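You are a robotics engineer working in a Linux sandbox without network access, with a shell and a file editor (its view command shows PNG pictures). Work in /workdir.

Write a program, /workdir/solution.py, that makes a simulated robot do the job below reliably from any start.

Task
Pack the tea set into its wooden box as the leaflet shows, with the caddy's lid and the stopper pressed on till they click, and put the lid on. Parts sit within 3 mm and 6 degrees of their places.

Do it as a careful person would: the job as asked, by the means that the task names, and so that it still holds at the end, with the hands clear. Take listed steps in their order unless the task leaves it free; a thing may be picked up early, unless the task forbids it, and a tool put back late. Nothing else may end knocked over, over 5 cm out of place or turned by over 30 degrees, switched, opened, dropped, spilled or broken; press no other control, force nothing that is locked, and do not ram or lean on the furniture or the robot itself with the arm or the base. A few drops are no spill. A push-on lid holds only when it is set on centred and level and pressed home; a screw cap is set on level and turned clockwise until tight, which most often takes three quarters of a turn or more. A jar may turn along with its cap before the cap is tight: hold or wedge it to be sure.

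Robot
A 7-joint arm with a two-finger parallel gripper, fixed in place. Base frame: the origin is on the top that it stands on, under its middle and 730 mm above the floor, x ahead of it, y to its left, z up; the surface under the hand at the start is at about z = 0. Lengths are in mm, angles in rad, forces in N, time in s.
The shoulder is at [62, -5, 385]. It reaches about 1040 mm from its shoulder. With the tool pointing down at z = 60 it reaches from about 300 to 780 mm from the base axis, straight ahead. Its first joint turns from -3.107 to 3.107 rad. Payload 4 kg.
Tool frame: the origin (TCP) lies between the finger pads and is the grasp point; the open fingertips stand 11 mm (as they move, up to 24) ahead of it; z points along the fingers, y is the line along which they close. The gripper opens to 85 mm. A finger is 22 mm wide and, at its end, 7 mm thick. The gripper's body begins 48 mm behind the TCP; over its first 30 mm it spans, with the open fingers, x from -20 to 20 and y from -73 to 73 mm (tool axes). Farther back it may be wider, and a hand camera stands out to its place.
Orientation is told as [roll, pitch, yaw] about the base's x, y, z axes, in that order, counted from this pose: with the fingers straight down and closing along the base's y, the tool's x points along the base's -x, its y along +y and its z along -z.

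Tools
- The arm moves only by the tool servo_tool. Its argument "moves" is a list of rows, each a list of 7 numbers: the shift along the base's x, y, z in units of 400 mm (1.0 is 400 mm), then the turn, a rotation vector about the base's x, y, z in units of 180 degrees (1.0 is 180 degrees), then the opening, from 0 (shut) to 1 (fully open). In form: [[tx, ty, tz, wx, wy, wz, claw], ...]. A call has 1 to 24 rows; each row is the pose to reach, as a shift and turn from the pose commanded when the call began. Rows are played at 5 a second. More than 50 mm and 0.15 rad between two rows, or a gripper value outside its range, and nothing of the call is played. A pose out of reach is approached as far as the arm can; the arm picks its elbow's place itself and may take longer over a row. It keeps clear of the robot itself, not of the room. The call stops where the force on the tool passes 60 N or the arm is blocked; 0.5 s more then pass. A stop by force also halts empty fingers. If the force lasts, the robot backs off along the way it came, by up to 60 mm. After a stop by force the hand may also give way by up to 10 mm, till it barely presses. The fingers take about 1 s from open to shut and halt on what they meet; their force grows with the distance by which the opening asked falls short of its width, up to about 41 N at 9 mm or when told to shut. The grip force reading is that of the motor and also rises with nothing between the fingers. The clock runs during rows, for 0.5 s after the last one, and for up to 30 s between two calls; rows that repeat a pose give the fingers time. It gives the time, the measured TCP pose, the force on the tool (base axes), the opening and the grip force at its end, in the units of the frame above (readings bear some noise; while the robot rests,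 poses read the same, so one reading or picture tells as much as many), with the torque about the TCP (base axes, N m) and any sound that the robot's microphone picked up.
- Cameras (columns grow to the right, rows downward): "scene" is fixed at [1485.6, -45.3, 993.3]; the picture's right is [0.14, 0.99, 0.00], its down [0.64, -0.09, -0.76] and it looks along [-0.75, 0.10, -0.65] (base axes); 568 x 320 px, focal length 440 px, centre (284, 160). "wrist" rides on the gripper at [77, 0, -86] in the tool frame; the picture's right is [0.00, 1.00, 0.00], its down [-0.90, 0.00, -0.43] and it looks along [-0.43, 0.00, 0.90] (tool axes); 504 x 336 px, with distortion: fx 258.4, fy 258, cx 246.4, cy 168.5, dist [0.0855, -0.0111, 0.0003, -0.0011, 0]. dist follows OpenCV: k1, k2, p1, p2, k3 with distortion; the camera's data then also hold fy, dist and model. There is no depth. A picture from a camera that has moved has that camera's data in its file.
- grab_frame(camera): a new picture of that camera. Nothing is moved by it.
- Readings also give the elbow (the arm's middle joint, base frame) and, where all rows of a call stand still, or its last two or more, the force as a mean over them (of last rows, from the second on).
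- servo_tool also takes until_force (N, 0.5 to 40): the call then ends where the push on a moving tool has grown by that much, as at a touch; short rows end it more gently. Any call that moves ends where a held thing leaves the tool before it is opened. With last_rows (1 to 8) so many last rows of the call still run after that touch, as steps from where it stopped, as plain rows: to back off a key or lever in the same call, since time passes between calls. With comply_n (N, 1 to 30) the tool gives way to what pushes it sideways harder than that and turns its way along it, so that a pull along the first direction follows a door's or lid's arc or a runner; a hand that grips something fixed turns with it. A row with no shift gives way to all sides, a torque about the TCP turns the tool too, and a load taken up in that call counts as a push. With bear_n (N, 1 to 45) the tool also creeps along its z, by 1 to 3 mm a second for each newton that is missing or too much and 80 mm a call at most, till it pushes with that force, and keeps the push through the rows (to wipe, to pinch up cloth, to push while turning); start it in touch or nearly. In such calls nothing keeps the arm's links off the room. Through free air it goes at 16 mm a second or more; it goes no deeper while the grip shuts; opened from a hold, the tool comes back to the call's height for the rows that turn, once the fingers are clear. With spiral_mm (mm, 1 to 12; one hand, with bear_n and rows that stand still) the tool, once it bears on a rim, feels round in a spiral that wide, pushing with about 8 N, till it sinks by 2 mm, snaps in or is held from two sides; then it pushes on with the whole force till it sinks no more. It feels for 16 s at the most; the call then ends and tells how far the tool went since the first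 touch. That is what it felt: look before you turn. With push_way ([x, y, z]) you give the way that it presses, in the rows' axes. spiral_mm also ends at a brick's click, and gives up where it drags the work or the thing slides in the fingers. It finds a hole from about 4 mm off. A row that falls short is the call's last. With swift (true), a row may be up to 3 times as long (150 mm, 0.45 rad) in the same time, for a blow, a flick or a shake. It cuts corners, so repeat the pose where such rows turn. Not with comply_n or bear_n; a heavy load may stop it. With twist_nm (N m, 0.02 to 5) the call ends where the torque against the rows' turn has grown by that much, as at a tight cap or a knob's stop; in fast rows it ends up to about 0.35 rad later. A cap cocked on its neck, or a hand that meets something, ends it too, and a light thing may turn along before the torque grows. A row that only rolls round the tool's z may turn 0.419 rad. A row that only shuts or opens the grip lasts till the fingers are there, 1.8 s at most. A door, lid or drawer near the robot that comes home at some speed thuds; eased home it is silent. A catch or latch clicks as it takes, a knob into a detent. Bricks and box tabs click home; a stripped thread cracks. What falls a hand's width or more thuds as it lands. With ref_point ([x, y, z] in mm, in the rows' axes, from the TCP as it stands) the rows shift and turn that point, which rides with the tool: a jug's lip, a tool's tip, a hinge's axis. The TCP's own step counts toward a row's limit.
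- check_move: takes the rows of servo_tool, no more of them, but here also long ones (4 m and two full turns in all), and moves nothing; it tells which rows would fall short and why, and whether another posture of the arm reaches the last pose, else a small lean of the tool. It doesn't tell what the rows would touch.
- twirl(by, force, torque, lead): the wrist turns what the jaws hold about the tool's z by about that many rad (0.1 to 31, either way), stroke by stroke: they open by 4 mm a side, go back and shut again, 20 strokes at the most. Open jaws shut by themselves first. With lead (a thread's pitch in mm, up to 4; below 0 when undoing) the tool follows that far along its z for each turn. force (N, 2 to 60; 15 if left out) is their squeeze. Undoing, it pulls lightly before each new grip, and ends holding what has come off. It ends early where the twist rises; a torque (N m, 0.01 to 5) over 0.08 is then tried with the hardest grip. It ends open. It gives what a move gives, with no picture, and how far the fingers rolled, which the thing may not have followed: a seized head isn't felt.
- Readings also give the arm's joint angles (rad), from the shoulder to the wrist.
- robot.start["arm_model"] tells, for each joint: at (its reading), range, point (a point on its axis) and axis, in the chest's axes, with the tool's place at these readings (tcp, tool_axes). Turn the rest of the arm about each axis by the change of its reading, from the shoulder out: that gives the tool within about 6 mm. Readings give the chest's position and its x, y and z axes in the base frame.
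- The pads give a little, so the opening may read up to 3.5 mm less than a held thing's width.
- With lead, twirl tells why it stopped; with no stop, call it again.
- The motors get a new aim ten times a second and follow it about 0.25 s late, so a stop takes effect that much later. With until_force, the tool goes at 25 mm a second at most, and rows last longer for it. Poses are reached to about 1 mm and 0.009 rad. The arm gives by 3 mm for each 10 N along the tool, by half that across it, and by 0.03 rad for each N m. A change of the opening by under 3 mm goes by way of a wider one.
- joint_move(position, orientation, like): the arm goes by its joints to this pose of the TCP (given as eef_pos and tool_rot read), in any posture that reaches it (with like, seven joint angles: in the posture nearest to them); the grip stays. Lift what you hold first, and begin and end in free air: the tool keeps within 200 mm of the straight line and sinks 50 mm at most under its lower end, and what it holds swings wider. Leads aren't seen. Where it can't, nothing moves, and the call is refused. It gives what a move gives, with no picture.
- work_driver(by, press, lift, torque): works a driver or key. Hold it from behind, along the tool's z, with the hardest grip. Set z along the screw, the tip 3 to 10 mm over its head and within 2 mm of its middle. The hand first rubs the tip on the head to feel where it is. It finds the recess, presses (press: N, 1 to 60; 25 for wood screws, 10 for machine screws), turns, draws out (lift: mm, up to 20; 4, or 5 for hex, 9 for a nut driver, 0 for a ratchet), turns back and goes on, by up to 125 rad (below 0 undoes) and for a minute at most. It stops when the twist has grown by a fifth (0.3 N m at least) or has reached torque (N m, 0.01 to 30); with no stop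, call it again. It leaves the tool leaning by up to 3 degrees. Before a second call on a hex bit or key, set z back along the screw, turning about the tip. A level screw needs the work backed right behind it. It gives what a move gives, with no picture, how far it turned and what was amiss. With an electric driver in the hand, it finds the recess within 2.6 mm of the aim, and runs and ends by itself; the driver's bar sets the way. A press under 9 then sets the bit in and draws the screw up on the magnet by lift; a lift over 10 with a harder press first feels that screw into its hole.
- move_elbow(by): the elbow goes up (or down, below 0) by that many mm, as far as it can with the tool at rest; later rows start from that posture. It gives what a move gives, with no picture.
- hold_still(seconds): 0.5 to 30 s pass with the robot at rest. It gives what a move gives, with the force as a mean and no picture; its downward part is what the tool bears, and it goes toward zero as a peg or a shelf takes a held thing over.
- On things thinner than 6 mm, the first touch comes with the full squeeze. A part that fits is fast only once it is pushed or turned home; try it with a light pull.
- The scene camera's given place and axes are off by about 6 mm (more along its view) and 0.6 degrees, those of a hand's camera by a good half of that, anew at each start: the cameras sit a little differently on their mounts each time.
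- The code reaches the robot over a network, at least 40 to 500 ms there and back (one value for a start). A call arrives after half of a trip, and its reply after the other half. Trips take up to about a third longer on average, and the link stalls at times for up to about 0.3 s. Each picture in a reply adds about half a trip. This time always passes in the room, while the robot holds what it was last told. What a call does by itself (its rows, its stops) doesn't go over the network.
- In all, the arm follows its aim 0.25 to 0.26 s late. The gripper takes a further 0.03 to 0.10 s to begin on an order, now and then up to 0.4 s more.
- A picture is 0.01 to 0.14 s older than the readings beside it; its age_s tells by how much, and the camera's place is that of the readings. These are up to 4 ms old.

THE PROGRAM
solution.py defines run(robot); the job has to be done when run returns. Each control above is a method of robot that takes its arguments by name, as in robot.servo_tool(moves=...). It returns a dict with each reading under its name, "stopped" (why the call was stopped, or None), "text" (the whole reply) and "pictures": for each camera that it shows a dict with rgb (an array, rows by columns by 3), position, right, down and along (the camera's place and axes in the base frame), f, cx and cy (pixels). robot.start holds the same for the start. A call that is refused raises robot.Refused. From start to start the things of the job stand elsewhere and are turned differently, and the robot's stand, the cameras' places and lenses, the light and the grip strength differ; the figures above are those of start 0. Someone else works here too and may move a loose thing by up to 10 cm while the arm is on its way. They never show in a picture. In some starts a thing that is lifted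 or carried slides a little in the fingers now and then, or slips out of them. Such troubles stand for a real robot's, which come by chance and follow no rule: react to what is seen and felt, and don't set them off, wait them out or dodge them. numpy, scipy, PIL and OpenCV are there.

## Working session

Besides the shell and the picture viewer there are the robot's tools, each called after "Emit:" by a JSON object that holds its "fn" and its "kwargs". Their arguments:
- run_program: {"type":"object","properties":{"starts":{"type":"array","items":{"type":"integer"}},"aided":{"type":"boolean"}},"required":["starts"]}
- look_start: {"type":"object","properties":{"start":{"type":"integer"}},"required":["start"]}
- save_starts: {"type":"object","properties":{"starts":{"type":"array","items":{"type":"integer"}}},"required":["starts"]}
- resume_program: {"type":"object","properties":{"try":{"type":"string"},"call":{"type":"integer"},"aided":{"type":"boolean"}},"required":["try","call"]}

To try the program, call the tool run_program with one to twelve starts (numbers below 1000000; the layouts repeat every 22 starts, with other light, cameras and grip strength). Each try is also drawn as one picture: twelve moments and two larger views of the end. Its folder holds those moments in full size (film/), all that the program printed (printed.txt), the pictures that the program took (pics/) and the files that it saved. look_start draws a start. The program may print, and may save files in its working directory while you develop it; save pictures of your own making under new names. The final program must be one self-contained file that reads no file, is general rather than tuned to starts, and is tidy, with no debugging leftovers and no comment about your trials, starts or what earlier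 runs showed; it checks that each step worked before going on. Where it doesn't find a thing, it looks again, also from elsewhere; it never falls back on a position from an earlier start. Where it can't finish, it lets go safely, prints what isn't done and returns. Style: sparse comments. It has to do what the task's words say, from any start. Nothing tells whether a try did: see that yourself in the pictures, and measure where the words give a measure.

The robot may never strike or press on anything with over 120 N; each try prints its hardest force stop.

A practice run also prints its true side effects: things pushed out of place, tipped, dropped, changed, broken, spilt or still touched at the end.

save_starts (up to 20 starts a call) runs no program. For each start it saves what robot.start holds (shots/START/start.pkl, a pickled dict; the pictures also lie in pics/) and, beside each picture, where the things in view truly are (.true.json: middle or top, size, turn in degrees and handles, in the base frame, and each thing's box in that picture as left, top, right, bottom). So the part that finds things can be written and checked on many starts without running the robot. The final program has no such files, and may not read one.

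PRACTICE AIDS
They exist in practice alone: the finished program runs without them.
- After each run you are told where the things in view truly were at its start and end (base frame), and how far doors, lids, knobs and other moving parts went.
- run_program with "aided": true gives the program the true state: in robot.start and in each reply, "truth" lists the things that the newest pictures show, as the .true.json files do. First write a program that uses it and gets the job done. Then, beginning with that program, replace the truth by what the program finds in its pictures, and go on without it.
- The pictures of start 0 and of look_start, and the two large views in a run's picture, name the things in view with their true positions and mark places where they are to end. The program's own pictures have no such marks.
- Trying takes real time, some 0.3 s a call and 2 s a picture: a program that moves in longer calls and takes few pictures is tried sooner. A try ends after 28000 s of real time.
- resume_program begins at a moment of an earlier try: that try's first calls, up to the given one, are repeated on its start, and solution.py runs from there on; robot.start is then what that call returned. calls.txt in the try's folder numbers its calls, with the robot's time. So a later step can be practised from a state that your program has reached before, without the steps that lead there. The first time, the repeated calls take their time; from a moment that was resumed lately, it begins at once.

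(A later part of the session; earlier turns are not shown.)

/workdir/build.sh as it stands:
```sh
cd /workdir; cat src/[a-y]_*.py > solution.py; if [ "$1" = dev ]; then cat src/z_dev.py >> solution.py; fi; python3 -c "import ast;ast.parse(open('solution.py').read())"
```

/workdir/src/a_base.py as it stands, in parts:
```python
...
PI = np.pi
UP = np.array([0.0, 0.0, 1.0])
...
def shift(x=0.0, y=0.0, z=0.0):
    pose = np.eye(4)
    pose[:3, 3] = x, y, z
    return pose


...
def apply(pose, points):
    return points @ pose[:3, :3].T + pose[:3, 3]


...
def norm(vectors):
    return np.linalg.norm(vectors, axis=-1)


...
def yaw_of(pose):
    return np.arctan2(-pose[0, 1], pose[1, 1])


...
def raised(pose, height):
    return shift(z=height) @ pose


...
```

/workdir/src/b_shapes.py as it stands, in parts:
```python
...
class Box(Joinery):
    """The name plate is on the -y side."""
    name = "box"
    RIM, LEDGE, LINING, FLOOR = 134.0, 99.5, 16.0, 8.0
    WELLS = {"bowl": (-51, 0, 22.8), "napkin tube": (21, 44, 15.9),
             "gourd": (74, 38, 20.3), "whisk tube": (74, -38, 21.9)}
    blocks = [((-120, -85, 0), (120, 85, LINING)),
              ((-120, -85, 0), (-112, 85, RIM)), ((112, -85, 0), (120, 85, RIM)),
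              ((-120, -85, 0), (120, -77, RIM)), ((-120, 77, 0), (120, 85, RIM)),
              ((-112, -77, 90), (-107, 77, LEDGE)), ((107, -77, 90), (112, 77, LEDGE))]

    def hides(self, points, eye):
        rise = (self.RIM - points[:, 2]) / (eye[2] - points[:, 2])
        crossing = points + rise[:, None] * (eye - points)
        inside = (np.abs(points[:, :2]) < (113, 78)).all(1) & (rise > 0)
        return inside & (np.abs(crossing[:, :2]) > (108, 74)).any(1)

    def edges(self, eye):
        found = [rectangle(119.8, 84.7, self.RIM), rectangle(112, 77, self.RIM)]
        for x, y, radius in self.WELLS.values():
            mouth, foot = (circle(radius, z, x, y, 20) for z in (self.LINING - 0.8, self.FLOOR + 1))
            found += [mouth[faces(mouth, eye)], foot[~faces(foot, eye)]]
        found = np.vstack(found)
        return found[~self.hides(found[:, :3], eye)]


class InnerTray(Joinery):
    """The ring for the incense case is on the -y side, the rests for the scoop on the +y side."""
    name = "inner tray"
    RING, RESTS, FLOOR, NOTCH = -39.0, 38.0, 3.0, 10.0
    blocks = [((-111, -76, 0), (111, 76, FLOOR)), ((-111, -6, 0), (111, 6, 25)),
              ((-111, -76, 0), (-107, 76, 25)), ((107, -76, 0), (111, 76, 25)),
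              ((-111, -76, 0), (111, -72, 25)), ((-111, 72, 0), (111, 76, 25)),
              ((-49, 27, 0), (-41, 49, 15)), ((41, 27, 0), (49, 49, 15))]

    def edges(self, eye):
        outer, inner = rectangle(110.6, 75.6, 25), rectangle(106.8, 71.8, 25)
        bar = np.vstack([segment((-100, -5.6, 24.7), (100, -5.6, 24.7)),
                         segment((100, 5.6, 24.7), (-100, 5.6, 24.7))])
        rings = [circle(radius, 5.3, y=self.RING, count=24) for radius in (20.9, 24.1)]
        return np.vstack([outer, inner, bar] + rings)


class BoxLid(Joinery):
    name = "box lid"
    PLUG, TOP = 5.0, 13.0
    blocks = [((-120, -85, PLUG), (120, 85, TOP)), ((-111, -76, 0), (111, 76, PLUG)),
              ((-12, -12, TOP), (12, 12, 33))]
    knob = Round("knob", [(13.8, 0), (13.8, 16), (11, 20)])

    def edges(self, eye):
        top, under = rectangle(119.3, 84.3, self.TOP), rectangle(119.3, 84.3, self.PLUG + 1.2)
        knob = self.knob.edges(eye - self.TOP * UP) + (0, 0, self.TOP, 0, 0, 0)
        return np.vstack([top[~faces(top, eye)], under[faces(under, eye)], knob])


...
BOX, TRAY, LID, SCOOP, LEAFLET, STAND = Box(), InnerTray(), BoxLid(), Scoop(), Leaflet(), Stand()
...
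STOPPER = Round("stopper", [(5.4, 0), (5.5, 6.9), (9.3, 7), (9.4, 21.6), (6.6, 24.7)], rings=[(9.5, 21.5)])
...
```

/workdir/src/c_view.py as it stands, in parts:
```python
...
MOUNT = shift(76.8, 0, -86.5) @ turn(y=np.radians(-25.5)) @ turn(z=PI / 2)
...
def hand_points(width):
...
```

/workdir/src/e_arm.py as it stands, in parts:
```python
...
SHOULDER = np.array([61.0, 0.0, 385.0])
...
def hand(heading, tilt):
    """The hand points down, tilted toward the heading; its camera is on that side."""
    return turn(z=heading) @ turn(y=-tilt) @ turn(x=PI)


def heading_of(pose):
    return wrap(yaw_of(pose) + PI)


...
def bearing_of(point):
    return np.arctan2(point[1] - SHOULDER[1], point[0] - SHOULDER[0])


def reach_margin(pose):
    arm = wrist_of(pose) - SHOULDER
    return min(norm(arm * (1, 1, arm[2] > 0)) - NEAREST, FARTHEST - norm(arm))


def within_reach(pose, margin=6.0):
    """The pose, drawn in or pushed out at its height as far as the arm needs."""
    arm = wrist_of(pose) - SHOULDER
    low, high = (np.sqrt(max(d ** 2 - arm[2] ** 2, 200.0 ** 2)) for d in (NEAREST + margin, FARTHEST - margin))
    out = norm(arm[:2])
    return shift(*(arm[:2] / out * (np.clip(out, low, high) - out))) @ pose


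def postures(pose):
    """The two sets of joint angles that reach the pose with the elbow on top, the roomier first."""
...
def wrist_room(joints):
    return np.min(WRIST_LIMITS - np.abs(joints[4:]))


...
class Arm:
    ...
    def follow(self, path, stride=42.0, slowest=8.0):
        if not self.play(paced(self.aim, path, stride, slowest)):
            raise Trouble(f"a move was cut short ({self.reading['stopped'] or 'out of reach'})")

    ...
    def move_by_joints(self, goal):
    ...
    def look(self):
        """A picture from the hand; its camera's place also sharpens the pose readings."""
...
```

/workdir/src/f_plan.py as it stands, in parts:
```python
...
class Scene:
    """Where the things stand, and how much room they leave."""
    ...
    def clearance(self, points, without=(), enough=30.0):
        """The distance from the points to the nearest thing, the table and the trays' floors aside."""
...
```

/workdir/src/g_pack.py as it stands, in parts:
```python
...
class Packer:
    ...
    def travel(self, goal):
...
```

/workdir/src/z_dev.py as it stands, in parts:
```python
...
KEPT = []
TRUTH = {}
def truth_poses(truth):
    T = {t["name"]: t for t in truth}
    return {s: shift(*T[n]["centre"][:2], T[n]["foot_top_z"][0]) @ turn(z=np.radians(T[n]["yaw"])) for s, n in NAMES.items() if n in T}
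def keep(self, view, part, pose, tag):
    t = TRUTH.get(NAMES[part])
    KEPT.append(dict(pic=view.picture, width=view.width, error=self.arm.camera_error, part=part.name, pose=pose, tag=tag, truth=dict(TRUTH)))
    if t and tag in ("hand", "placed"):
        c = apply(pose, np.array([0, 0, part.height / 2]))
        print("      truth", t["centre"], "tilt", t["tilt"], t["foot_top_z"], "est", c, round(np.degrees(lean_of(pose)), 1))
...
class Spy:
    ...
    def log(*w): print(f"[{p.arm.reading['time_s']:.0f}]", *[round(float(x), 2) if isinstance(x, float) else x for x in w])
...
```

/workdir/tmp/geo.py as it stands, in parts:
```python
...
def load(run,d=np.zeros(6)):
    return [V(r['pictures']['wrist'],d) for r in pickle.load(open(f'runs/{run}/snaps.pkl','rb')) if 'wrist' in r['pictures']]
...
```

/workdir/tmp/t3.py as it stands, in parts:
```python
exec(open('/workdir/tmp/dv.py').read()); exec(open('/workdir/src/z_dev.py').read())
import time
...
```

```bash
cd /workdir && cat src/f_plan.py src/g_pack.py src/z_dev.py
```

```text
# ---------------------------------------------------------------- grips and routes

class Hold:
    """Where the pads take a part: on a band of heights, no lower than floor, off its axis by offset."""

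    def __init__(self, width, band, floor, tilts, liked, offset=0.0, gap=7.0):
        self.width, self.band, self.floor, self.offset, self.gap = width, band, floor, offset, gap
        self.tilts, self.liked = np.radians(tilts), np.radians(liked)


HOLDS = {
    BOWL: Hold(4.0, (46, 62), 42, range(0, 36, 5), 10, offset=48.5),
    CADDY: Hold(52.0, (20, 31), 21, range(0, 36, 5), 15),
    CADDY_LID: Hold(53.0, (0, 10), 1.5, range(0, 36, 5), 10),
    NAPKIN: Hold(30.0, (20, 45), 26, range(15, 41, 5), 25),
    GOURD: Hold(32.0, (44, 52), 37, range(20, 46, 5), 30),
    STOPPER: Hold(19.0, (8, 20), 8.5, range(15, 46, 5), 25),
    TUBE: Hold(42.0, (20, 58), 36, range(20, 46, 5), 30),
    WHISK: Hold(18.0, (60, 85), 63, range(15, 41, 5), 25),
    INCENSE: Hold(40.0, (0, 12.5), 4, range(0, 36, 5), 10),
    TRAY: Hold(11.5, (3, 25), 7, range(0, 21, 5), 5),
    SCOOP: Hold(8.0, (0, 3), -4, range(0, 21, 5), 5),
    LID: Hold(27.6, (13, 29), 14.5, range(0, 21, 5), 0),
}
TURNING_TILTS = np.radians([-125, -120, -115, -35, -30, -25, 55, 60, 65, 145, 150, 155])


def grip_for(part, tilt, leans, final):
    """The hand's pose on the part, as deep as the floor allows at each lean that the part will have."""
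    hold = HOLDS[part]
    middle = np.mean(hold.band)
    side, depth = (grid.ravel() for grid in np.meshgrid(np.arange(-8, 8.1, 0.5), np.arange(1, 30, 0.5)))
    allowed = np.ones(len(side), bool)
    limits = [(0, middle - hold.floor)] if final else []
    for quarter in np.round(np.array(leans) / (PI / 2)).astype(int):
        if part.spins:
            limits.append((quarter, (middle, part.radius, part.height - middle)[quarter] - 1.5))
    for quarter, room in limits:
        slant = min(wrap(tilt + quarter * PI / 2), wrap(tilt - quarter * PI / 2), key=abs)
        allowed &= depth * np.cos(slant) + side * np.sin(slant) + 11 * abs(np.sin(slant)) <= room
        allowed &= np.radians(-36) < slant < np.radians(66)
    if not allowed.any():
        return None
    along = np.linspace(*hold.band, 12)[:, None] - middle
    inside = np.minimum(11 - np.abs(side + along * np.sin(tilt)), depth + along * np.cos(tilt))
    worth = np.clip(inside, 0, 3).mean(0) + 0.002 * depth - 0.01 * np.abs(side)
    best = np.argmax(np.where(allowed, worth, -9))
    return shift(z=middle) @ hand(0, tilt) @ shift(-side[best], 0, depth[best] - tip_ahead(hold.width))


def level_spin(pose):
    """The same pose of a round part, spun about its axis so that its y axis is level."""
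    axis = pose[:3, 2]
    result = turn(z=np.arctan2(axis[1], axis[0])) @ turn(y=lean_of(pose))
    result[:3, 3] = pose[:3, 3]
    return result


class Scene:
    """Where the things stand, and how much room they leave."""

    def __init__(self):
        self.poses = {STAND: np.eye(4)}

    def clearance(self, points, without=(), enough=30.0):
        """The distance from the points to the nearest thing, the table and the trays' floors aside."""
        least = enough
        for shape, pose in self.poses.items():
            if shape not in without:
                local = apply(inverse(pose), points)
                local = local[block_distance(local, shape.points.min(0), shape.points.max(0)) < least]
                if isinstance(shape, RedTray):
                    local = local[(np.abs(local[:, :2]) > np.array(shape.half) - 20).any(1)]
                    local[:, 2] = np.maximum(local[:, 2], 13.9)
                if len(local):
                    least = min(least, shape.distance(local).min())
        return least

    def ground(self, point):
        """The height of what a loose thing stands on there."""
        for tray in (UTENSIL_TRAY, LID_TRAY):
            if tray in self.poses and (np.abs(apply(inverse(self.poses[tray]), point)[:2]) < tray.half).all():
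                return RED_TRAY_FLOOR
        return 0.0

    def merit(self, pose, points, without, enough):
        """How well the hand can come straight down to this pose: its room in mm, less a little for awkwardness."""
        reach = reach_margin(pose)
        if reach < 2:
            return -50.0 + reach
        placed = apply(pose, points)
        if placed[:, 2].min() < 0.5 or placed[points[:, 2] < -70, 2].min() < 20:
            return -50.0
        room = enough
        for height in (0, 12, 30, 55, 90):
            room = min(room, self.clearance(placed + height * UP, without, enough))
            if room < -3:
                break
        joints = postures(pose)[0]
        return room - max(0, 30 - reach) / 15 - 4 * max(0, 0.5 - wrist_room(joints)) - 0.2 * abs(joints[6] + joints[4])

    def choose_grip(self, part, goal, final=True, shunned=()):
        """The best (merit, hand at the part, hand at the goal) for taking the part to the goal."""
        hold, source = HOLDS[part], self.poses[part]
        leans = [lean_of(source), lean_of(goal)]
        turning = max(leans) > 0.7
        taking, leaving = hand_points(hold.width + 2 * hold.gap), hand_points(hold.width + 5)
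        round_the_clock = np.radians(np.arange(0, 360, 10))
        best = (-99.0, None, None)

        def best_spin(pose, grip, spins, points, enough, avoid=()):
            if part.spins and 0.7 < lean_of(pose) < PI - 0.7:
                pose, spins = level_spin(pose), (0, PI)
            hands = [pose @ turn(z=spin) @ grip for spin in spins]
            merits = [self.merit(h, points, (part,), enough) - 8 * sum(norm(rotvec(h[:3, :3] @ a[:3, :3].T)) < 0.4 for a in avoid)
                      if h[2, 2] < -0.3 else -50 for h in hands]
            return max(merits), hands[int(np.argmax(merits))]

        for tilt in TURNING_TILTS if turning else hold.tilts:
            grip = grip_for(part, tilt, leans, final)
            if grip is None:
                continue
            if part.spins:
                choices = [(shift(y=side * hold.offset) @ grip, round_the_clock)
                           for side in ((-1, 1) if hold.offset else (1,))]
            else:
                choices = [(turn(z=spin) @ grip, (0,)) for spin in (round_the_clock[::9] if part is LID else (0, PI))]
            for grip, spins in choices:
                here, start = best_spin(source, grip, spins, taking, 12.0, shunned)
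                if here - 2 < best[0]:
                    continue
                there, end = best_spin(goal, grip, spins, leaving, 8.0)
                merit = min(here - 2, there) + 0.1 * (here + there) - (0 if turning else 6 * abs(tilt - hold.liked))
                if merit > best[0]:
                    best = (merit, start, end)
        return best

    def room_along(self, path, points, without):
        return min(self.clearance(apply(pose, points), without) for pose in path)

    def way_up(self, pose, height, points, without):
        """A path up to the height: straight if it can, else out from under what overhangs."""
        ways = []
        asides = [(0, 0)] + [(far * np.cos(a), far * np.sin(a)) for far in (40, 80) for a in np.arange(8) * PI / 4]
        for aside in asides:
            low = raised(pose, min(22.0, height - pose[2, 3]))
            out = shift(*aside) @ low
            top = raised(out, height - out[2, 3])
            path = straight(pose, low) + straight(low, out) + straight(out, top)
            path = [within_reach(p, min(6.0, reach_margin(pose))) for p in path]
            ways.append((self.room_along(path[2:], points, without), path))
            if ways[-1][0] >= min(12.0, self.clearance(apply(pose, points), without)) - 1:
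                return path
        return max(ways, key=lambda way: way[0] - 0.5 * len(way[1]))[1]

    def routes(self, start, end, joints, points, without):
        """Paths over everything from start to end, the likelier sense of turning first."""
        twist = joints[0] + joints[4] + joints[6] + joints[2] * np.cos(joints[1])
        begin = twist + wrap(heading_of(start) - twist)
        bearing = bearing_of(wrist_of(end))
        spin = bearing + wrap(heading_of(end) - bearing) - begin
        lowest = min(start[2, 3], end[2, 3])
        for spin in (spin, spin - 2 * PI * np.sign(spin)):
            for height in np.arange(lowest, 520, 35):
                if abs(spin) > 5.5:
                    break
                tops = [within_reach(raised(p, max(0, height - p[2, 3])), min(6.0, reach_margin(p))) for p in (start, end)]
                if self.room_along(swing(*tops, spin), points, without) < 22:
                    continue
                up, down = (self.way_up(p, top[2, 3], points, without) for p, top in zip((start, end), tops))
                across = swing(up[-1], down[-1], spin)
                if self.room_along(across, points, without) >= 22:
                    yield up + across + down[-2::-1] + [end]
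                    break


# ---------------------------------------------------------------- the job

class Step:
    """A part, the thing it goes on, its place there, and how deep it sinks in."""

    def __init__(self, part, base, place, sinks, press=0.0):
        self.part, self.base, self.place, self.sinks, self.press = part, base, shift(*place), sinks, press


def well(part):
    return Step(part, BOX, (*Box.WELLS[part.name][:2], Box.FLOOR), Box.LINING - Box.FLOOR)


STEPS = [well(BOWL), Step(CADDY, BOWL, (0, 0, 13), 4), Step(CADDY_LID, CADDY, (0, 0, 34), 8, press=20),
         well(NAPKIN), well(GOURD), Step(STOPPER, GOURD, (0, 0, 55), 8, press=20),
         well(TUBE), Step(WHISK, TUBE, (0, 0, 4), 54), Step(TRAY, BOX, (0, 0, Box.LEDGE), Box.RIM - Box.LEDGE),
         Step(SCOOP, TRAY, (0, InnerTray.RESTS, InnerTray.NOTCH), 5),
         Step(INCENSE, TRAY, (0, InnerTray.RING, InnerTray.FLOOR), 3),
         Step(LID, BOX, (0, 0, Box.RIM - BoxLid.PLUG), BoxLid.PLUG)]
STANDING = (3, 3, 0.3, 1e-3, 1e-3, 0.05)


def log(*words):
    pass


class Packer:
    def __init__(self, robot):
        self.arm = Arm(robot)
        self.scene = Scene()
        self.poses = self.scene.poses
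        self.held = None
        self.in_hand = None

    def travel(self, goal):
        points, without = hand_points(max(self.arm.width, self.arm.opening)), ()
        if self.held:
            points, without = np.vstack([points, apply(self.in_hand, self.held.points)]), (self.held,)
        joints = self.arm.reading["joint angles"]
        for path in self.scene.routes(self.arm.aim, goal, joints, points, without):
            if self.arm.can_follow(path):
                return self.arm.follow(path)
            log("route refused")
        height = 400.0
        self.arm.follow(self.scene.way_up(self.arm.aim, max(height, self.arm.aim[2, 3]), points, without))
        down = self.scene.way_up(goal, max(height, goal[2, 3]), points, without)
        log("by joints")
        if not self.arm.move_by_joints(down[-1]):
            raise Trouble("no way to get there")
        self.arm.follow(down[::-1] + [goal])

    def view_from(self, target, distance, heading, tilt):
        pose = hand(heading, tilt)
        camera = pose @ MOUNT
        pose[:3, 3] = target - distance * camera[:3, 2] - camera[:3, 3]
        self.travel(within_reach(pose, 15))
        return self.arm.look()

    def survey(self):
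        views = []
        for out, tilt, bearings in ((380, 0.3, np.arange(-80, 81, 40)), (720, 0.7, np.arange(70, -71, -35))):
            for bearing in np.radians(bearings):
                target = (SHOULDER + out * np.array([np.cos(bearing), np.sin(bearing), 0])) * (1, 1, 0)
                views.append(self.view_from(target, 440, bearing, tilt))
                self.keep(views[-1], BOX, np.eye(4), "survey")
        return views

    def calibrate(self):
        centre = self.poses[BOX][:3, 3] + 70 * UP
        bearing = bearing_of(centre)
        views = [self.view_from(centre, 300, bearing + side, tilt) for side, tilt in ((-1.7, 0.35), (0, 0), (1.7, 0.1))]
        self.poses[BOX], self.arm.camera_error, support = calibrate(views, self.poses[BOX])
        for view in views:
            self.keep(view, BOX, self.poses[BOX], "calibration")
        log("calibrated", self.arm.camera_error[:3, 3], np.degrees(rotvec(self.arm.camera_error)), support)

    def look(self):
        return self.arm.look()

    def see_in_hand(self, view):
        part = self.held
        slack = (3, 1.5, 2, 0.04, 0.05, 0.01) if part is BOWL else (3, 0.7, 2, 0.01, 0.05, 0.01)
        pose, support = seek([view], part, view.tool @ self.in_hand, (8, 0, 5, 0, 0.15, 0), slack, view.tool)
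        new = inverse(view.tool) @ pose
        log("in hand", part.name, step_between(self.in_hand, new) * (1, 1, 1, 57.3, 57.3, 57.3), round(support, 2))
        self.keep(view, part, pose, "hand")
        return new

    def watch(self, view):
        part = self.held
        pose, support = fit([view], part, view.tool @ self.in_hand, (3, 1, 2, 1e-3, 1e-3, 1e-3), view.tool)
        new = inverse(view.tool) @ pose
        if self.reference is None:
            self.reference = new
        log("watch", part.name, step_between(self.reference, new)[:3], round(support, 2), self.arm.width)
        self.keep(view, part, view.tool @ self.in_hand, "hand")

    def see_base(self, view, base):
        if self.held:
            view.cover(apply(view.tool @ self.in_hand, self.held.points))
        pose, support = fit([view], base, self.poses[base], (1.5, 1.5, 0.2, 1e-3, 1e-3, 0.01))
        log("base", base.name, step_between(self.poses[base], pose) * (1, 1, 1, 57.3, 57.3, 57.3), round(support, 2))
        self.keep(view, base, pose, "base")
        return pose

    def keep(self, *what):
        pass

    def pick(self, part, goal):
        arm, hold = self.arm, HOLDS[part]
        merit, start, end = self.scene.choose_grip(part, goal)
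        log("grip", part.name, merit, start[:3, 3], np.degrees([heading_of(start), heading_of(end), np.arccos(-start[2, 2])]))
        grip = inverse(self.poses[part]) @ start
        arm.opening = hold.width + 2 * hold.gap
        self.travel(within_reach(raised(start, 75)))
        views = [self.look()]
        self.poses[part], support = fit(views, part, self.poses[part], STANDING, reaches=(8, 5, 3.5, 2.5, 1.5))
        self.keep(views[0], part, self.poses[part], "hover")
        log("seen", self.poses[part][:3, 3], support)
        start = self.poses[part] @ grip
        arm.follow([raised(start, 28)])
        arm.settle(raised(start, 28), 1.0)
        views.append(self.look())
        self.poses[part], support = fit(views, part, self.poses[part], STANDING)
        log("seen", self.poses[part][:3, 3], support)
        start = self.poses[part] @ grip
        if arm.feel(start, 4) and arm.feel(start, 4):
            raise Trouble("touched on the way down")
        arm.settle(start, 0.8, tries=2)
        arm.set_opening(0)
        log("shut", arm.width, arm.reading["finger_force"], arm.force)
        view = self.look()
        before = self.poses[part]
        self.poses[part], support = seek([view], part, before, (14, 14, 0, 0, 0, 0) if part is BOWL else (4, 4, 0, 0, 0, 0), STANDING)
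        log("gripped", step_between(before, self.poses[part]) * (1, 1, 1, 57.3, 57.3, 57.3), support)
        self.keep(view, part, self.poses[part], "gripped")
        self.held, self.in_hand = part, inverse(view.tool) @ self.poses[part]
        arm.follow([raised(arm.aim, 20)], slowest=4)
        self.reference = None
        self.watch(view)
        view = self.look()
        log("lifted", arm.width, arm.force)
        if arm.width < hold.width - 3.5:
            raise Trouble("slipped")
        self.watch(view)
        if part is BOWL:
            self.in_hand = self.see_in_hand(view)
        return end

    def place(self, step, end):
        arm, part = self.arm, step.part
        goal = self.poses[step.base] @ step.place

        def hand_at(goal):
            if part.spins:
                goal = goal @ turn(z=wrap(heading_of(end) - heading_of(goal @ inverse(self.in_hand))))
            return goal @ inverse(self.in_hand)

        self.travel(within_reach(raised(hand_at(goal), max(Box.RIM + 25 - goal[2, 3], 40))))
        view = self.look()
        self.watch(view)
        if part not in (TRAY, LID):
            self.poses[step.base] = self.see_base(view, step.base)
            goal = self.poses[step.base] @ step.place
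        above = raised(hand_at(goal), step.sinks + 3)
        arm.follow([raised(above, arm.aim[2, 3] - above[2, 3])])
        if arm.feel(raised(above, 5), 5, 12) and arm.feel(raised(above, 5), 5, 12):
            raise Trouble("touched in the box")
        view = self.look()
        self.watch(view)
        target = hand_at(goal)
        arm.settle(raised(target, step.sinks + 2.5), 0.4, 0.005)
        for attempt in range(2):
            touched = arm.feel(raised(target, -4), 4, 2)
            log("touch", touched, step_between(target, arm.pose) * (1, 1, 1, 57.3, 57.3, 57.3), arm.force, arm.reading["moment"], arm.clicked)
        if arm.pose[2, 3] - target[2, 3] > 0.55 * step.sinks + 0.5:
            arm.play([arm.aim] * 2, bear_n=8, spiral_mm=5, push_way=[0, 0, -1])
            log("spiral", step_between(target, arm.pose) * (1, 1, 1, 57.3, 57.3, 57.3), arm.force, arm.reading["stopped"])
            arm.aim = arm.pose
        if step.press:
            for depth in range(7):
                arm.play([raised(arm.aim, -2.0)] * 2)
                log("press", step_between(target, arm.pose)[:3], arm.force, arm.clicked)
                if arm.clicked or arm.force[2] > 40:
                    break
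            arm.clicked = False
            arm.play([arm.pose] * 2)
        self.watch(self.look())
        arm.set_opening(HOLDS[part].width + 6)
        self.held = None
        self.poses[part] = goal
        arm.follow([raised(arm.aim, 45)], slowest=4)
        arm.follow([within_reach(raised(arm.aim, max(30, 190 - arm.aim[2, 3])))])
        view = self.look()
        pose, support = seek([view], part, goal, (4, 4, 4, 0, 0, 0), (3, 3, 1, 0.02, 0.02, 0.05))
        self.keep(view, part, pose, "placed")
        log("placed", step_between(goal, pose) * (1, 1, 1, 57.3, 57.3, 57.3), support)
        self.poses[part], support = fit([view], part, goal, STANDING)
        if part not in (TRAY, LID, SCOOP, INCENSE):
            self.poses[BOX] = self.see_base(view, BOX)

    def run(self):
        self.calibrate()
        for step in STEPS:
            for attempt in range(3):
                try:
                    end = self.pick(step.part, self.poses[step.base] @ step.place)
                    break
                except Trouble as trouble:
                    log("TROUBLE", trouble)
                    self.held = None
                    self.arm.set_opening(self.arm.width + 15)
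                    self.arm.follow([raised(self.arm.aim, 50)])
            self.place(step, end)


import pickle, traceback
np.set_printoptions(precision=2, suppress=True, linewidth=200)
NAMES = {BOX: "wooden tea set box", CADDY: "black lacquer caddy", NAPKIN: "blue and white napkin tube", TRAY: "pale inner tray",
         GOURD: "green sweets gourd", TUBE: "brown whisk tube", BOWL: "travel tea bowl", WHISK: "small bamboo whisk", SCOOP: "bamboo tea scoop",
         LID: "wooden box lid", INCENSE: "yellow incense case", CADDY_LID: "black caddy lid", STOPPER: "straw stopper",
         UTENSIL_TRAY: "red utensil tray", LEAFLET: "tea set leaflet", LID_TRAY: "red lid tray"}
KEPT = []
TRUTH = {}
def truth_poses(truth):
    T = {t["name"]: t for t in truth}
    return {s: shift(*T[n]["centre"][:2], T[n]["foot_top_z"][0]) @ turn(z=np.radians(T[n]["yaw"])) for s, n in NAMES.items() if n in T}
def keep(self, view, part, pose, tag):
    t = TRUTH.get(NAMES[part])
    KEPT.append(dict(pic=view.picture, width=view.width, error=self.arm.camera_error, part=part.name, pose=pose, tag=tag, truth=dict(TRUTH)))
    if t and tag in ("hand", "placed"):
        c = apply(pose, np.array([0, 0, part.height / 2]))
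        print("      truth", t["centre"], "tilt", t["tilt"], t["foot_top_z"], "est", c, round(np.degrees(lean_of(pose)), 1))
Packer.keep = keep
_init = View.__init__
def init(self, picture, *a):
    _init(self, picture, *a); self.picture = picture
View.__init__ = init
class Spy:
    def __init__(self, robot): self.robot = robot
    def __getattr__(self, name): return getattr(self.robot, name)
    def servo_tool(self, **k):
        r = self.robot.servo_tool(**k)
        if "heard" in r["text"]: print("      HEARD", r.get("heard"), [l for l in r["text"].splitlines() if "heard" in l], r["time_s"])
        return r
    def grab_frame(self, **k):
        r = self.robot.grab_frame(**k)
        TRUTH.update({t["name"]: t for t in r.get("truth", [])})
        return r
def run(robot):
    global log
    robot = Spy(robot)
    p = Packer(robot)
    def log(*w): print(f"[{p.arm.reading['time_s']:.0f}]", *[round(float(x), 2) if isinstance(x, float) else x for x in w])
    p.poses.update(truth_poses(robot.start["truth"]))
    try:
        p.arm.move_by_joints(shift(520, 0, 380) @ hand(0, 0.2))
        p.poses.update(truth_poses(robot.grab_frame(camera="wrist")["truth"]))
        p.survey(); p.poses.update(truth_poses(TRUTH.values()))
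        STEPS[:] = STEPS[8:]
        p.run()
    except Exception:
        traceback.print_exc(file=__import__("sys").stdout); print(p.arm.reading["text"])
    for k in KEPT: k["pic"] = dict(k["pic"])
    pickle.dump(KEPT, open("kept.pkl", "wb"))
```

```bash
cd /workdir && cat tmp/dv.py tmp/k.py; ls shots/0 shots/0/pics; python3 - <<'E'
import json
t=json.load(open('shots/0/pics/000_scene.true.json'))
print(json.dumps(t)[:3500])
E
```

```text
import sys,glob,pickle,json,os
exec(''.join(open(f).read() for f in sorted(glob.glob('/workdir/src/[a-y]_*.py'))))
np.set_printoptions(precision=2,suppress=True,linewidth=160)
def P(x,y,z=0,yaw=0): return shift(x,y,z)@turn(z=np.radians(yaw))
def crop(v,shape,pose,size=300,label='',pad=12,box=None):
    pts,px,n=v.outline(shape,pose); allp=v.project(apply(pose,shape.points))
    c=(allp.min(0)+allp.max(0))/2; h=min((allp.max(0)-allp.min(0)).max()/2+pad,260); k=size/(2*h)
    M=np.array([[k,0,size/2-k*c[0]],[0,k,size/2-k*c[1]]])
    im=cv2.warpAffine(v.image*(.6+.4*v.clear[...,None]).astype(np.float32),M,(size,size),flags=cv2.INTER_CUBIC).clip(0,255).astype(np.uint8)
    for p in px: cv2.circle(im,tuple(np.round((k*p+M[:,2])*8).astype(int)),8,(255,0,255),-1,cv2.LINE_AA,3)
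    cv2.putText(im,label,(3,14),0,.45,(255,255,0),1,cv2.LINE_AA); return im
def tile(ims,cols,f='/workdir/tmp/m.png'):
    ims=list(ims)
    while len(ims)%cols: ims.append(ims[0]*0)
    cv2.imwrite(f,np.vstack([np.hstack(ims[i:i+cols]) for i in range(0,len(ims),cols)])[...,::-1])
def desc(p): return f"{p[:3,3]} yaw {np.degrees(yaw_of(p)):.2f} axis {np.degrees(p[:2,2])}"
exec(open('/workdir/tmp/dv.py').read())
SH={s.name:s for s in (BOWL,CADDY,CADDY_LID,NAPKIN,GOURD,STOPPER,TUBE,WHISK,INCENSE,TRAY,LID,SCOOP,BOX)}
def kept(run):
    K=pickle.load(open(glob.glob(f'/workdir/runs/{run:03d}_*/kept.pkl')[0],'rb'))
    for k in K: k['view']=View(k['pic'],k['width'],k['error']); k['shape']=SH[k['part']]
    return K
if __name__=='__main__' and len(sys.argv)>1 and sys.argv[0].endswith('k.py'):
    K=kept(int(sys.argv[1])); idx=eval(sys.argv[2]) if len(sys.argv)>2 else range(len(K)); cols=int(sys.argv[3]) if len(sys.argv)>3 else 4; size=int(sys.argv[4]) if len(sys.argv)>4 else 300
    tile([crop(K[i]['view'],K[i]['shape'],K[i]['pose'],size,f"{i} {K[i]['tag']}") for i in idx],cols)
shots/0:
pics
start.pkl

shots/0/pics:
000_scene.json
000_scene.png
000_scene.true.json
000_wrist.json
000_wrist.png
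000_wrist.true.json
{"time_s": 0.0, "things": [{"name": "wooden tea set box", "centre": [388.0, 100.0, 67.0], "size": [240.0, 170.0, 134.0], "yaw": -60.0, "tilt": 0, "foot_top_z": [0.0, 134.0], "box": [242, 113, 335, 199]}, {"name": "black lacquer caddy", "centre": [578.0, -80.0, 25.0], "size": [52.0, 52.0, 42.0], "yaw": 135.0, "tilt": 0, "foot_top_z": [4.0, 46.0], "box": [228, 200, 245, 220]}, {"name": "blue and white napkin tube", "centre": [607.0, 173.0, 26.0], "size": [30.0, 30.0, 52.0], "yaw": -136.0, "tilt": 0, "foot_top_z": [0.0, 52.0], "box": [317, 201, 328, 219]}, {"name": "pale inner tray", "centre": [275.0, 420.0, 17.0], "size": [222.0, 152.0, 25.0], "yaw": 130.0, "tilt": 0, "foot_top_z": [4.0, 29.0], "box": [337, 114, 407, 164]}, {"name": "green sweets gourd", "centre": [696.0, -45.0, 36.0], "size": [45.0, 45.0, 63.0], "yaw": -116.0, "tilt": 0, "foot_top_z": [4.0, 67.0], "box": [243, 227, 259, 250]}, {"name": "brown whisk tube", "centre": [734.0, -238.0, 29.0], "size": [42.0, 42.0, 58.0], "yaw": -55.0, "tilt": 0, "foot_top_z": [0.0, 58.0], "box": [170, 245, 189, 270]}, {"name": "travel tea bowl", "centre": [656.0, -136.0, 35.0], "size": [102.0, 99.0, 62.0], "yaw": 135.0, "tilt": 0, "foot_top_z": [4.0, 66.0], "box": [198, 209, 235, 244]}, {"name": "small bamboo whisk", "centre": [767.0, -9.0, 47.0], "size": [33.0, 33.0, 85.0], "yaw": -46.0, "tilt": 0, "foot_top_z": [4.0, 89.0], "box": [260, 242, 273, 269]}, {"name": "bamboo tea scoop", "centre": [539.0, -161.0, 17.0], "size": [163.0, 10.0, 9.0], "yaw": 135.0, "tilt": 0, "foot_top_z": [12.0, 21.0], "box": [189, 189, 229, 223]}, {"name": "wooden box lid", "centre": [131.0, 298.0, 21.0], "size": [240.0, 170.0, 33.0], "yaw": 130.0, "tilt": 0, "foot_top_z": [4.0, 37.0], "box": [305, 97, 367, 137]}, {"name": "yellow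 incense case", "centre": [501.0, 291.0, 9.0], "size": [40.0, 40.0, 17.0], "yaw": -38.0, "tilt": 0, "foot_top_z": [0.0, 17.0], "box": [345, 180, 358, 191]}, {"name": "black caddy lid", "centre": [682.0, 62.0, 14.0], "size": [53.0, 53.0, 20.0], "yaw": 75.0, "tilt": 0, "foot_top_z": [4.0, 25.0], "box": [279, 227, 298, 245]}, {"name": "straw stopper", "centre": [772.0, 76.0, 13.0], "size": [19.0, 19.0, 25.0], "yaw": 152.0, "tilt": 0, "foot_top_z": [0.0, 25.0], "box": [294, 256, 301, 265]}, {"name": "red utensil tray", "centre": [631.0, -69.0, 7.0], "size": [280.0, 340.0, 14.0], "yaw": 135.0, "tilt": 0, "foot_top_z": [0.0, 14.0], "box": [167, 177, 316, 292]}, {"name": "tea set leaflet", "centre": [334.0, -286.0, 133.0], "size": [420.0, 193.0, 265.0], "yaw": 126.0, "tilt": 0, "foot_top_z": [0.0, 265.0], "box": [83, 71, 239, 215]}]}
```

```bash
cd /workdir && python3 - <<'E'
import cv2,glob,numpy as np
ims=[cv2.imread(glob.glob(f'shots/{i}/pics/*scene.png')[0]) for i in range(0,12)]
m=np.vstack([np.hstack(ims[i*3:i*3+3]) for i in range(4)])
cv2.imwrite('tmp/m.png',m)
E
```

```text
(no output)
```

View /workdir/tmp/m.png

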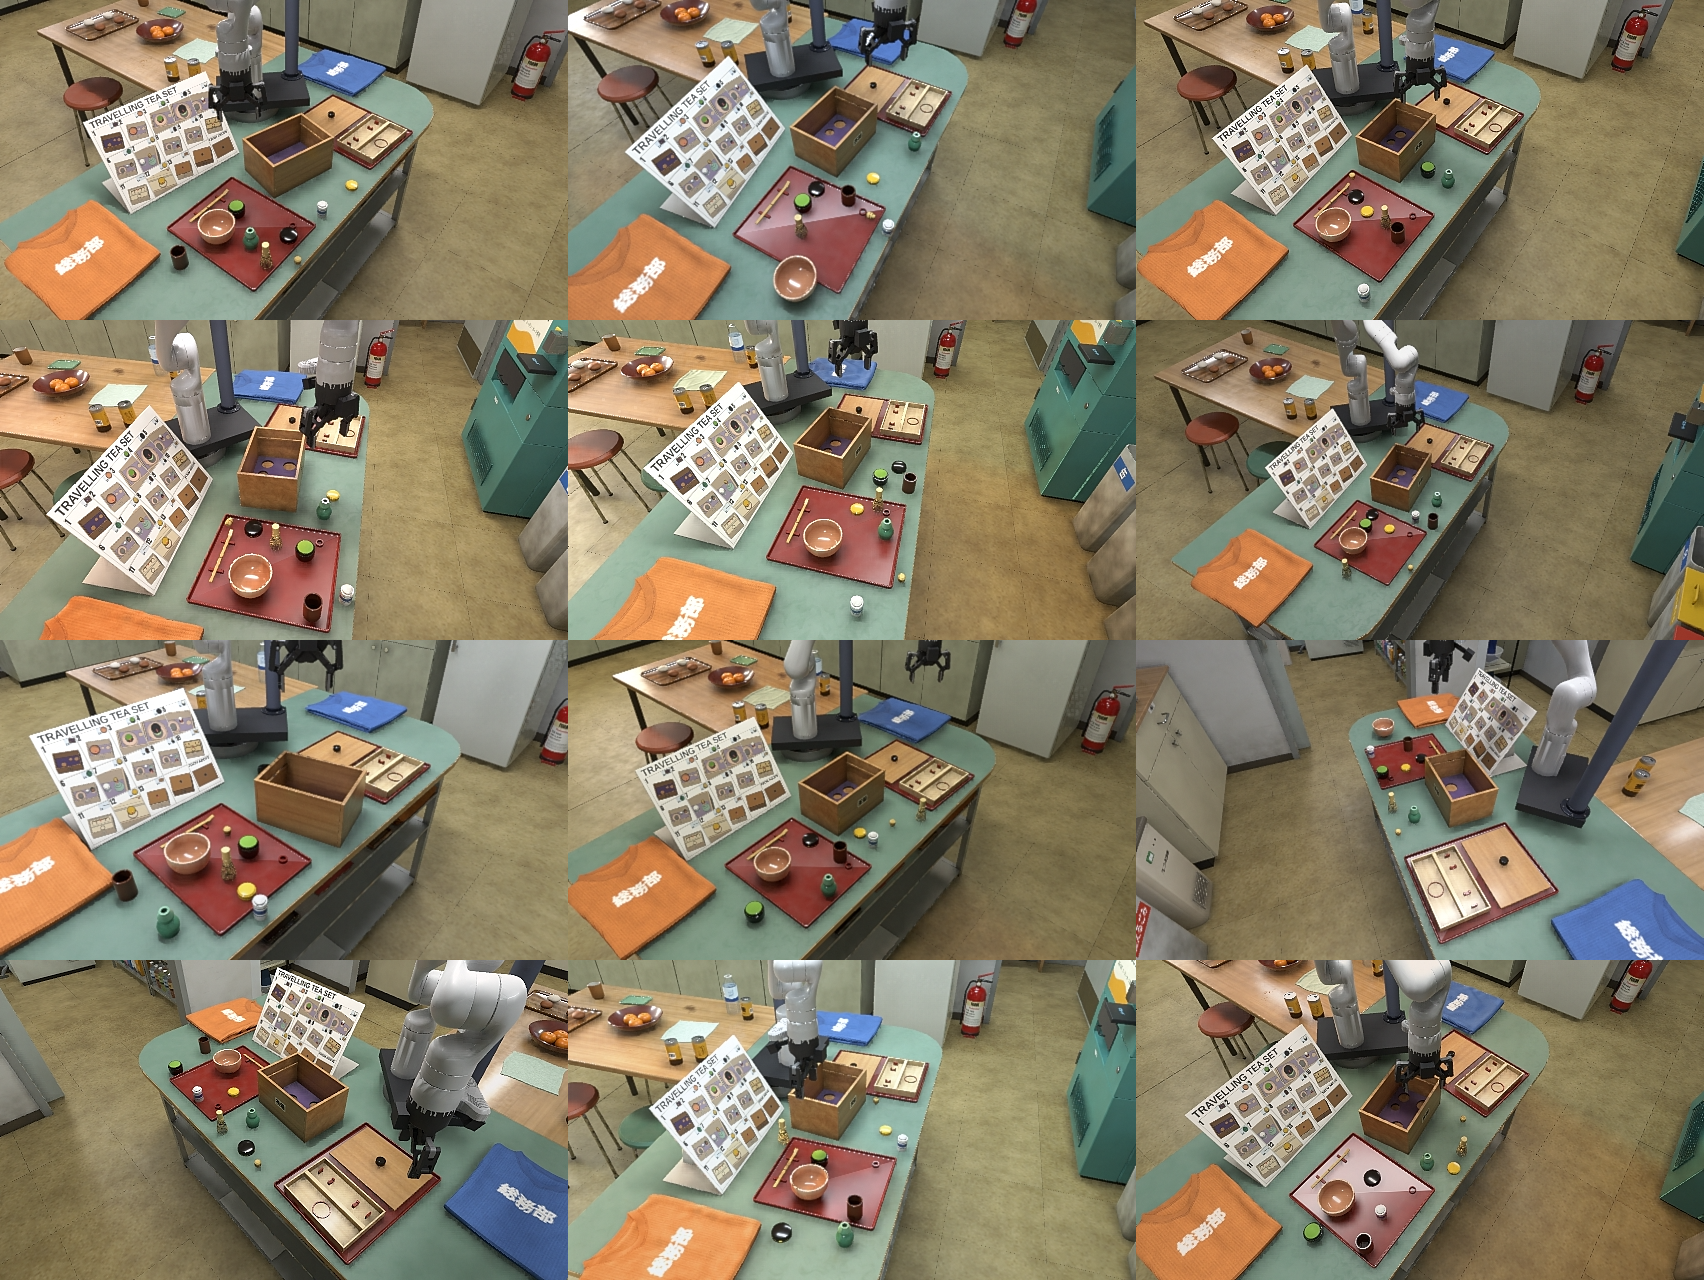

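```bash
cd /workdir && python3 - <<'E'
import re
s=open('src/f_plan.py').read()
s=s.replace('''    def room_along(self, path, points, without):''','''    def vantages(self, target, distance, count, points, without):
        """Poses of the hand that show the target from unlike sides, none behind another thing."""
        choices = []
        for heading in np.radians(np.arange(-120, 121, 30)) + bearing_of(target):
            for tilt in (0.0, 0.2, 0.45, 0.7, 0.95):
                pose = aimed_at(target, distance, heading, tilt)
                sight = (pose @ MOUNT)[:3, 2]
                ray = target - np.arange(30, distance, 8)[:, None] * sight
                if reach_margin(pose) > 10 and self.clearance(apply(pose, points)) > 20:
                    blocked = self.clearance(ray, without, 12) < 12
                    choices.append((pose, sight, -sight[2] - blocked - 0.1 * abs(heading - bearing_of(target))))
        if not choices:
            return self.vantages(target, distance + 60, count, points, without) if distance < 600 else []
        chosen = []
        for _ in range(count):
            chosen.append(max(choices, key=lambda c: c[2] + 2 * min([0.6] + [norm(c[1] - o[1]) for o in chosen])))
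        return [pose for pose, _, _ in chosen]

    def room_along(self, path, points, without):''')
open('src/f_plan.py','w').write(s)
s=open('src/e_arm.py').read()
s=s.replace('''def heading_of(pose):''','''def aimed_at(target, distance, heading, tilt):
    """The hand's pose with the target in the middle of its picture."""
    pose = hand(heading, tilt)
    pose[:3, 3] = target - apply(pose @ MOUNT, distance * UP)
    return pose


def heading_of(pose):''')
open('src/e_arm.py','w').write(s)
s=open('src/b_shapes.py').read()
s=s.replace("134.0, 99.5, 16.0, 8.0","134.0, 100.0, 16.0, 8.0").replace("-39.0, 38.0, 3.0, 10.0","-39.0, 38.0, 4.0, 11.0").replace("PLUG, TOP = 5.0, 13.0","PLUG, TOP = 6.0, 13.0")
open('src/b_shapes.py','w').write(s)
s=open('src/z_dev.py').read()
i=s.index("    p.poses.update(truth_poses(robot.start")
s=s[:i]+'''    arm = p.arm
    def snap(tag):
        v = arm.look(); p.keep(v, BOX, np.eye(4), tag); return v
    try:
        TRUTH.update({t["name"]: t for t in robot.start["truth"]})
        arm.follow([raised(arm.aim, max(1, 390 - arm.aim[2, 3]))])
        poses = []
        for out, tilt, bearings in ((380, 0.3, np.arange(-80, 81, 40)), (680, 0.62, np.arange(80, -81, -32))):
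            for bearing in np.radians(bearings):
                target = (SHOULDER + out * np.array([np.cos(bearing), np.sin(bearing), 0])) * (1, 1, 0)
                poses.append(within_reach(aimed_at(target, 440, bearing, tilt), 15))
        b = bearing_of(arm.aim[:3, 3])
        print(np.array(arm.reading["joint angles"]), arm.move_by_joints(shift(61 + 480 * np.cos(b), 480 * np.sin(b), 390) @ hand(b, 0.3)), np.array(arm.reading["joint angles"]))
        for pose in poses:
            try:
                p.travel(pose); snap("survey")
            except Trouble as t:
                log("skip", t)
        p.poses.update(truth_poses(TRUTH.values()))
        pts = hand_points(85)
        for pose in p.scene.vantages(p.poses[BOX][:3, 3] + 70 * UP, 300, 3, pts, (BOX,)):
            p.travel(pose); snap("calibration")
        for pose in p.scene.vantages(p.poses[STOPPER][:3, 3] + 10 * UP, 190, 2, pts, (STOPPER,)):
            p.travel(pose); snap("stopper")
        c = apply(p.poses[LEAFLET], np.array([0, -20, 130]))
        p.travel(within_reach(aimed_at(c, 330, yaw_of(p.poses[LEAFLET]) + PI / 2, 0.95), 15)); snap("leaflet")
    except Exception:
        traceback.print_exc(file=__import__("sys").stdout); print(p.arm.reading["text"])
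    for k in KEPT: k["pic"] = dict(k["pic"])
    pickle.dump(KEPT, open("kept.pkl", "wb"))
'''
open('src/z_dev.py','w').write(s)
E
sh build.sh dev; cat > tmp/t4.py <<'E'
exec(open('/workdir/tmp/dv.py').read())
src=open('/workdir/src/z_dev.py').read()
exec(src[:src.index('def keep')])
for st in range(22):
    T=[t for f in glob.glob(f'/workdir/shots/{st}/pics/*.true.json') for t in json.load(open(f))['things']]
    sc=Scene(); sc.poses.update(truth_poses(T)); pts=hand_points(85)
    if LEAFLET not in sc.poses: print(st,'no leaflet'); continue
    c = apply(sc.poses[LEAFLET], np.array([0, -20, 130]))
    lp=within_reach(aimed_at(c, 330, yaw_of(sc.poses[LEAFLET]) + PI / 2, 0.95), 15)
    out=[st, lp[:3,3], round(sc.clearance(apply(lp,pts)),1), round(wrist_room(postures(lp)[0]),2)]
    for part,h,d,n in ((BOX,70,300,3),(STOPPER,10,190,2)):
        if part in sc.poses:
            v=sc.vantages(sc.poses[part][:3,3]+h*UP,d,n,pts,(part,))
            out.append([(int(np.degrees(heading_of(p))),int(np.degrees(np.arccos(-p[2,2]))),int(p[2,3])) for p in v])
    print(*out)
E
python3 tmp/t4.py
```

```text
0 [ 458.55 -195.51  306.03] 30.0 0.23 [(17, 11, 261), (-42, 54, 219), (77, 54, 219)] [(6, 25, 88), (-23, 54, 63)]
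1 no leaflet
2 no leaflet
3 no leaflet
4 no leaflet
5 [ 471.   -106.81  306.03] 30.0 0.28 [(15, 25, 258), (15, 0, 254), (75, 54, 219)] [(3, 25, 88), (3, 54, 63)]
6 no leaflet
7 no leaflet
8 [439.86 -92.14 306.03] 30.0 0.28 [(33, 11, 261), (-26, 54, 219), (93, 54, 219)] [(46, 25, 88), (46, 0, 94)]
9 no leaflet
10 [ 144.95 -377.    306.03] 30.0 0.48 [(-37, 11, 261), (-97, 54, 219), (22, 54, 219)] [(-6, 0, 94), (-126, 11, 94)]
11 no leaflet
12 no leaflet
13 [ 516.96 -180.07  306.03] 30.0 0.27 [(8, 11, 261), (-51, 54, 219), (68, 54, 219)] [(-14, 25, 88), (-14, 40, 78)]
14 [426.94 -89.26 306.03] 30.0 0.31 [(32, 25, 258), (32, 0, 254), (92, 54, 219)] [(-7, 11, 94), (142, 0, 94)]
15 [ 560.93 -206.04  306.03] 30.0 -0.0 [(11, 25, 258), (11, 0, 254), (71, 54, 219)] [(12, 11, 94), (-107, 0, 94)]
16 no leaflet
17 [ 496.93 -143.04  306.03] 30.0 0.14 [(9, 11, 261), (-50, 54, 219), (69, 54, 219)] [(-4, 25, 92), (-4, 0, 98)]
18 no leaflet
19 no leaflet
20 no leaflet
21 no leaflet
```

```bash
cd /workdir && sed -i 's/for tilt in (0.0, 0.2, 0.45, 0.7, 0.95):/for tilt in (0.0, 0.2, 0.45, 0.8):/; s/min(\[0.6\] + \[norm(c\[1\]/min([0.5] + [norm(c[1]/' src/f_plan.py && sed -i 's/PI \/ 2, 0.95), 15)); snap/PI \/ 2, 0.8), 15)); snap/' src/z_dev.py && sh build.sh dev && echo ok
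```

```text
ok
```

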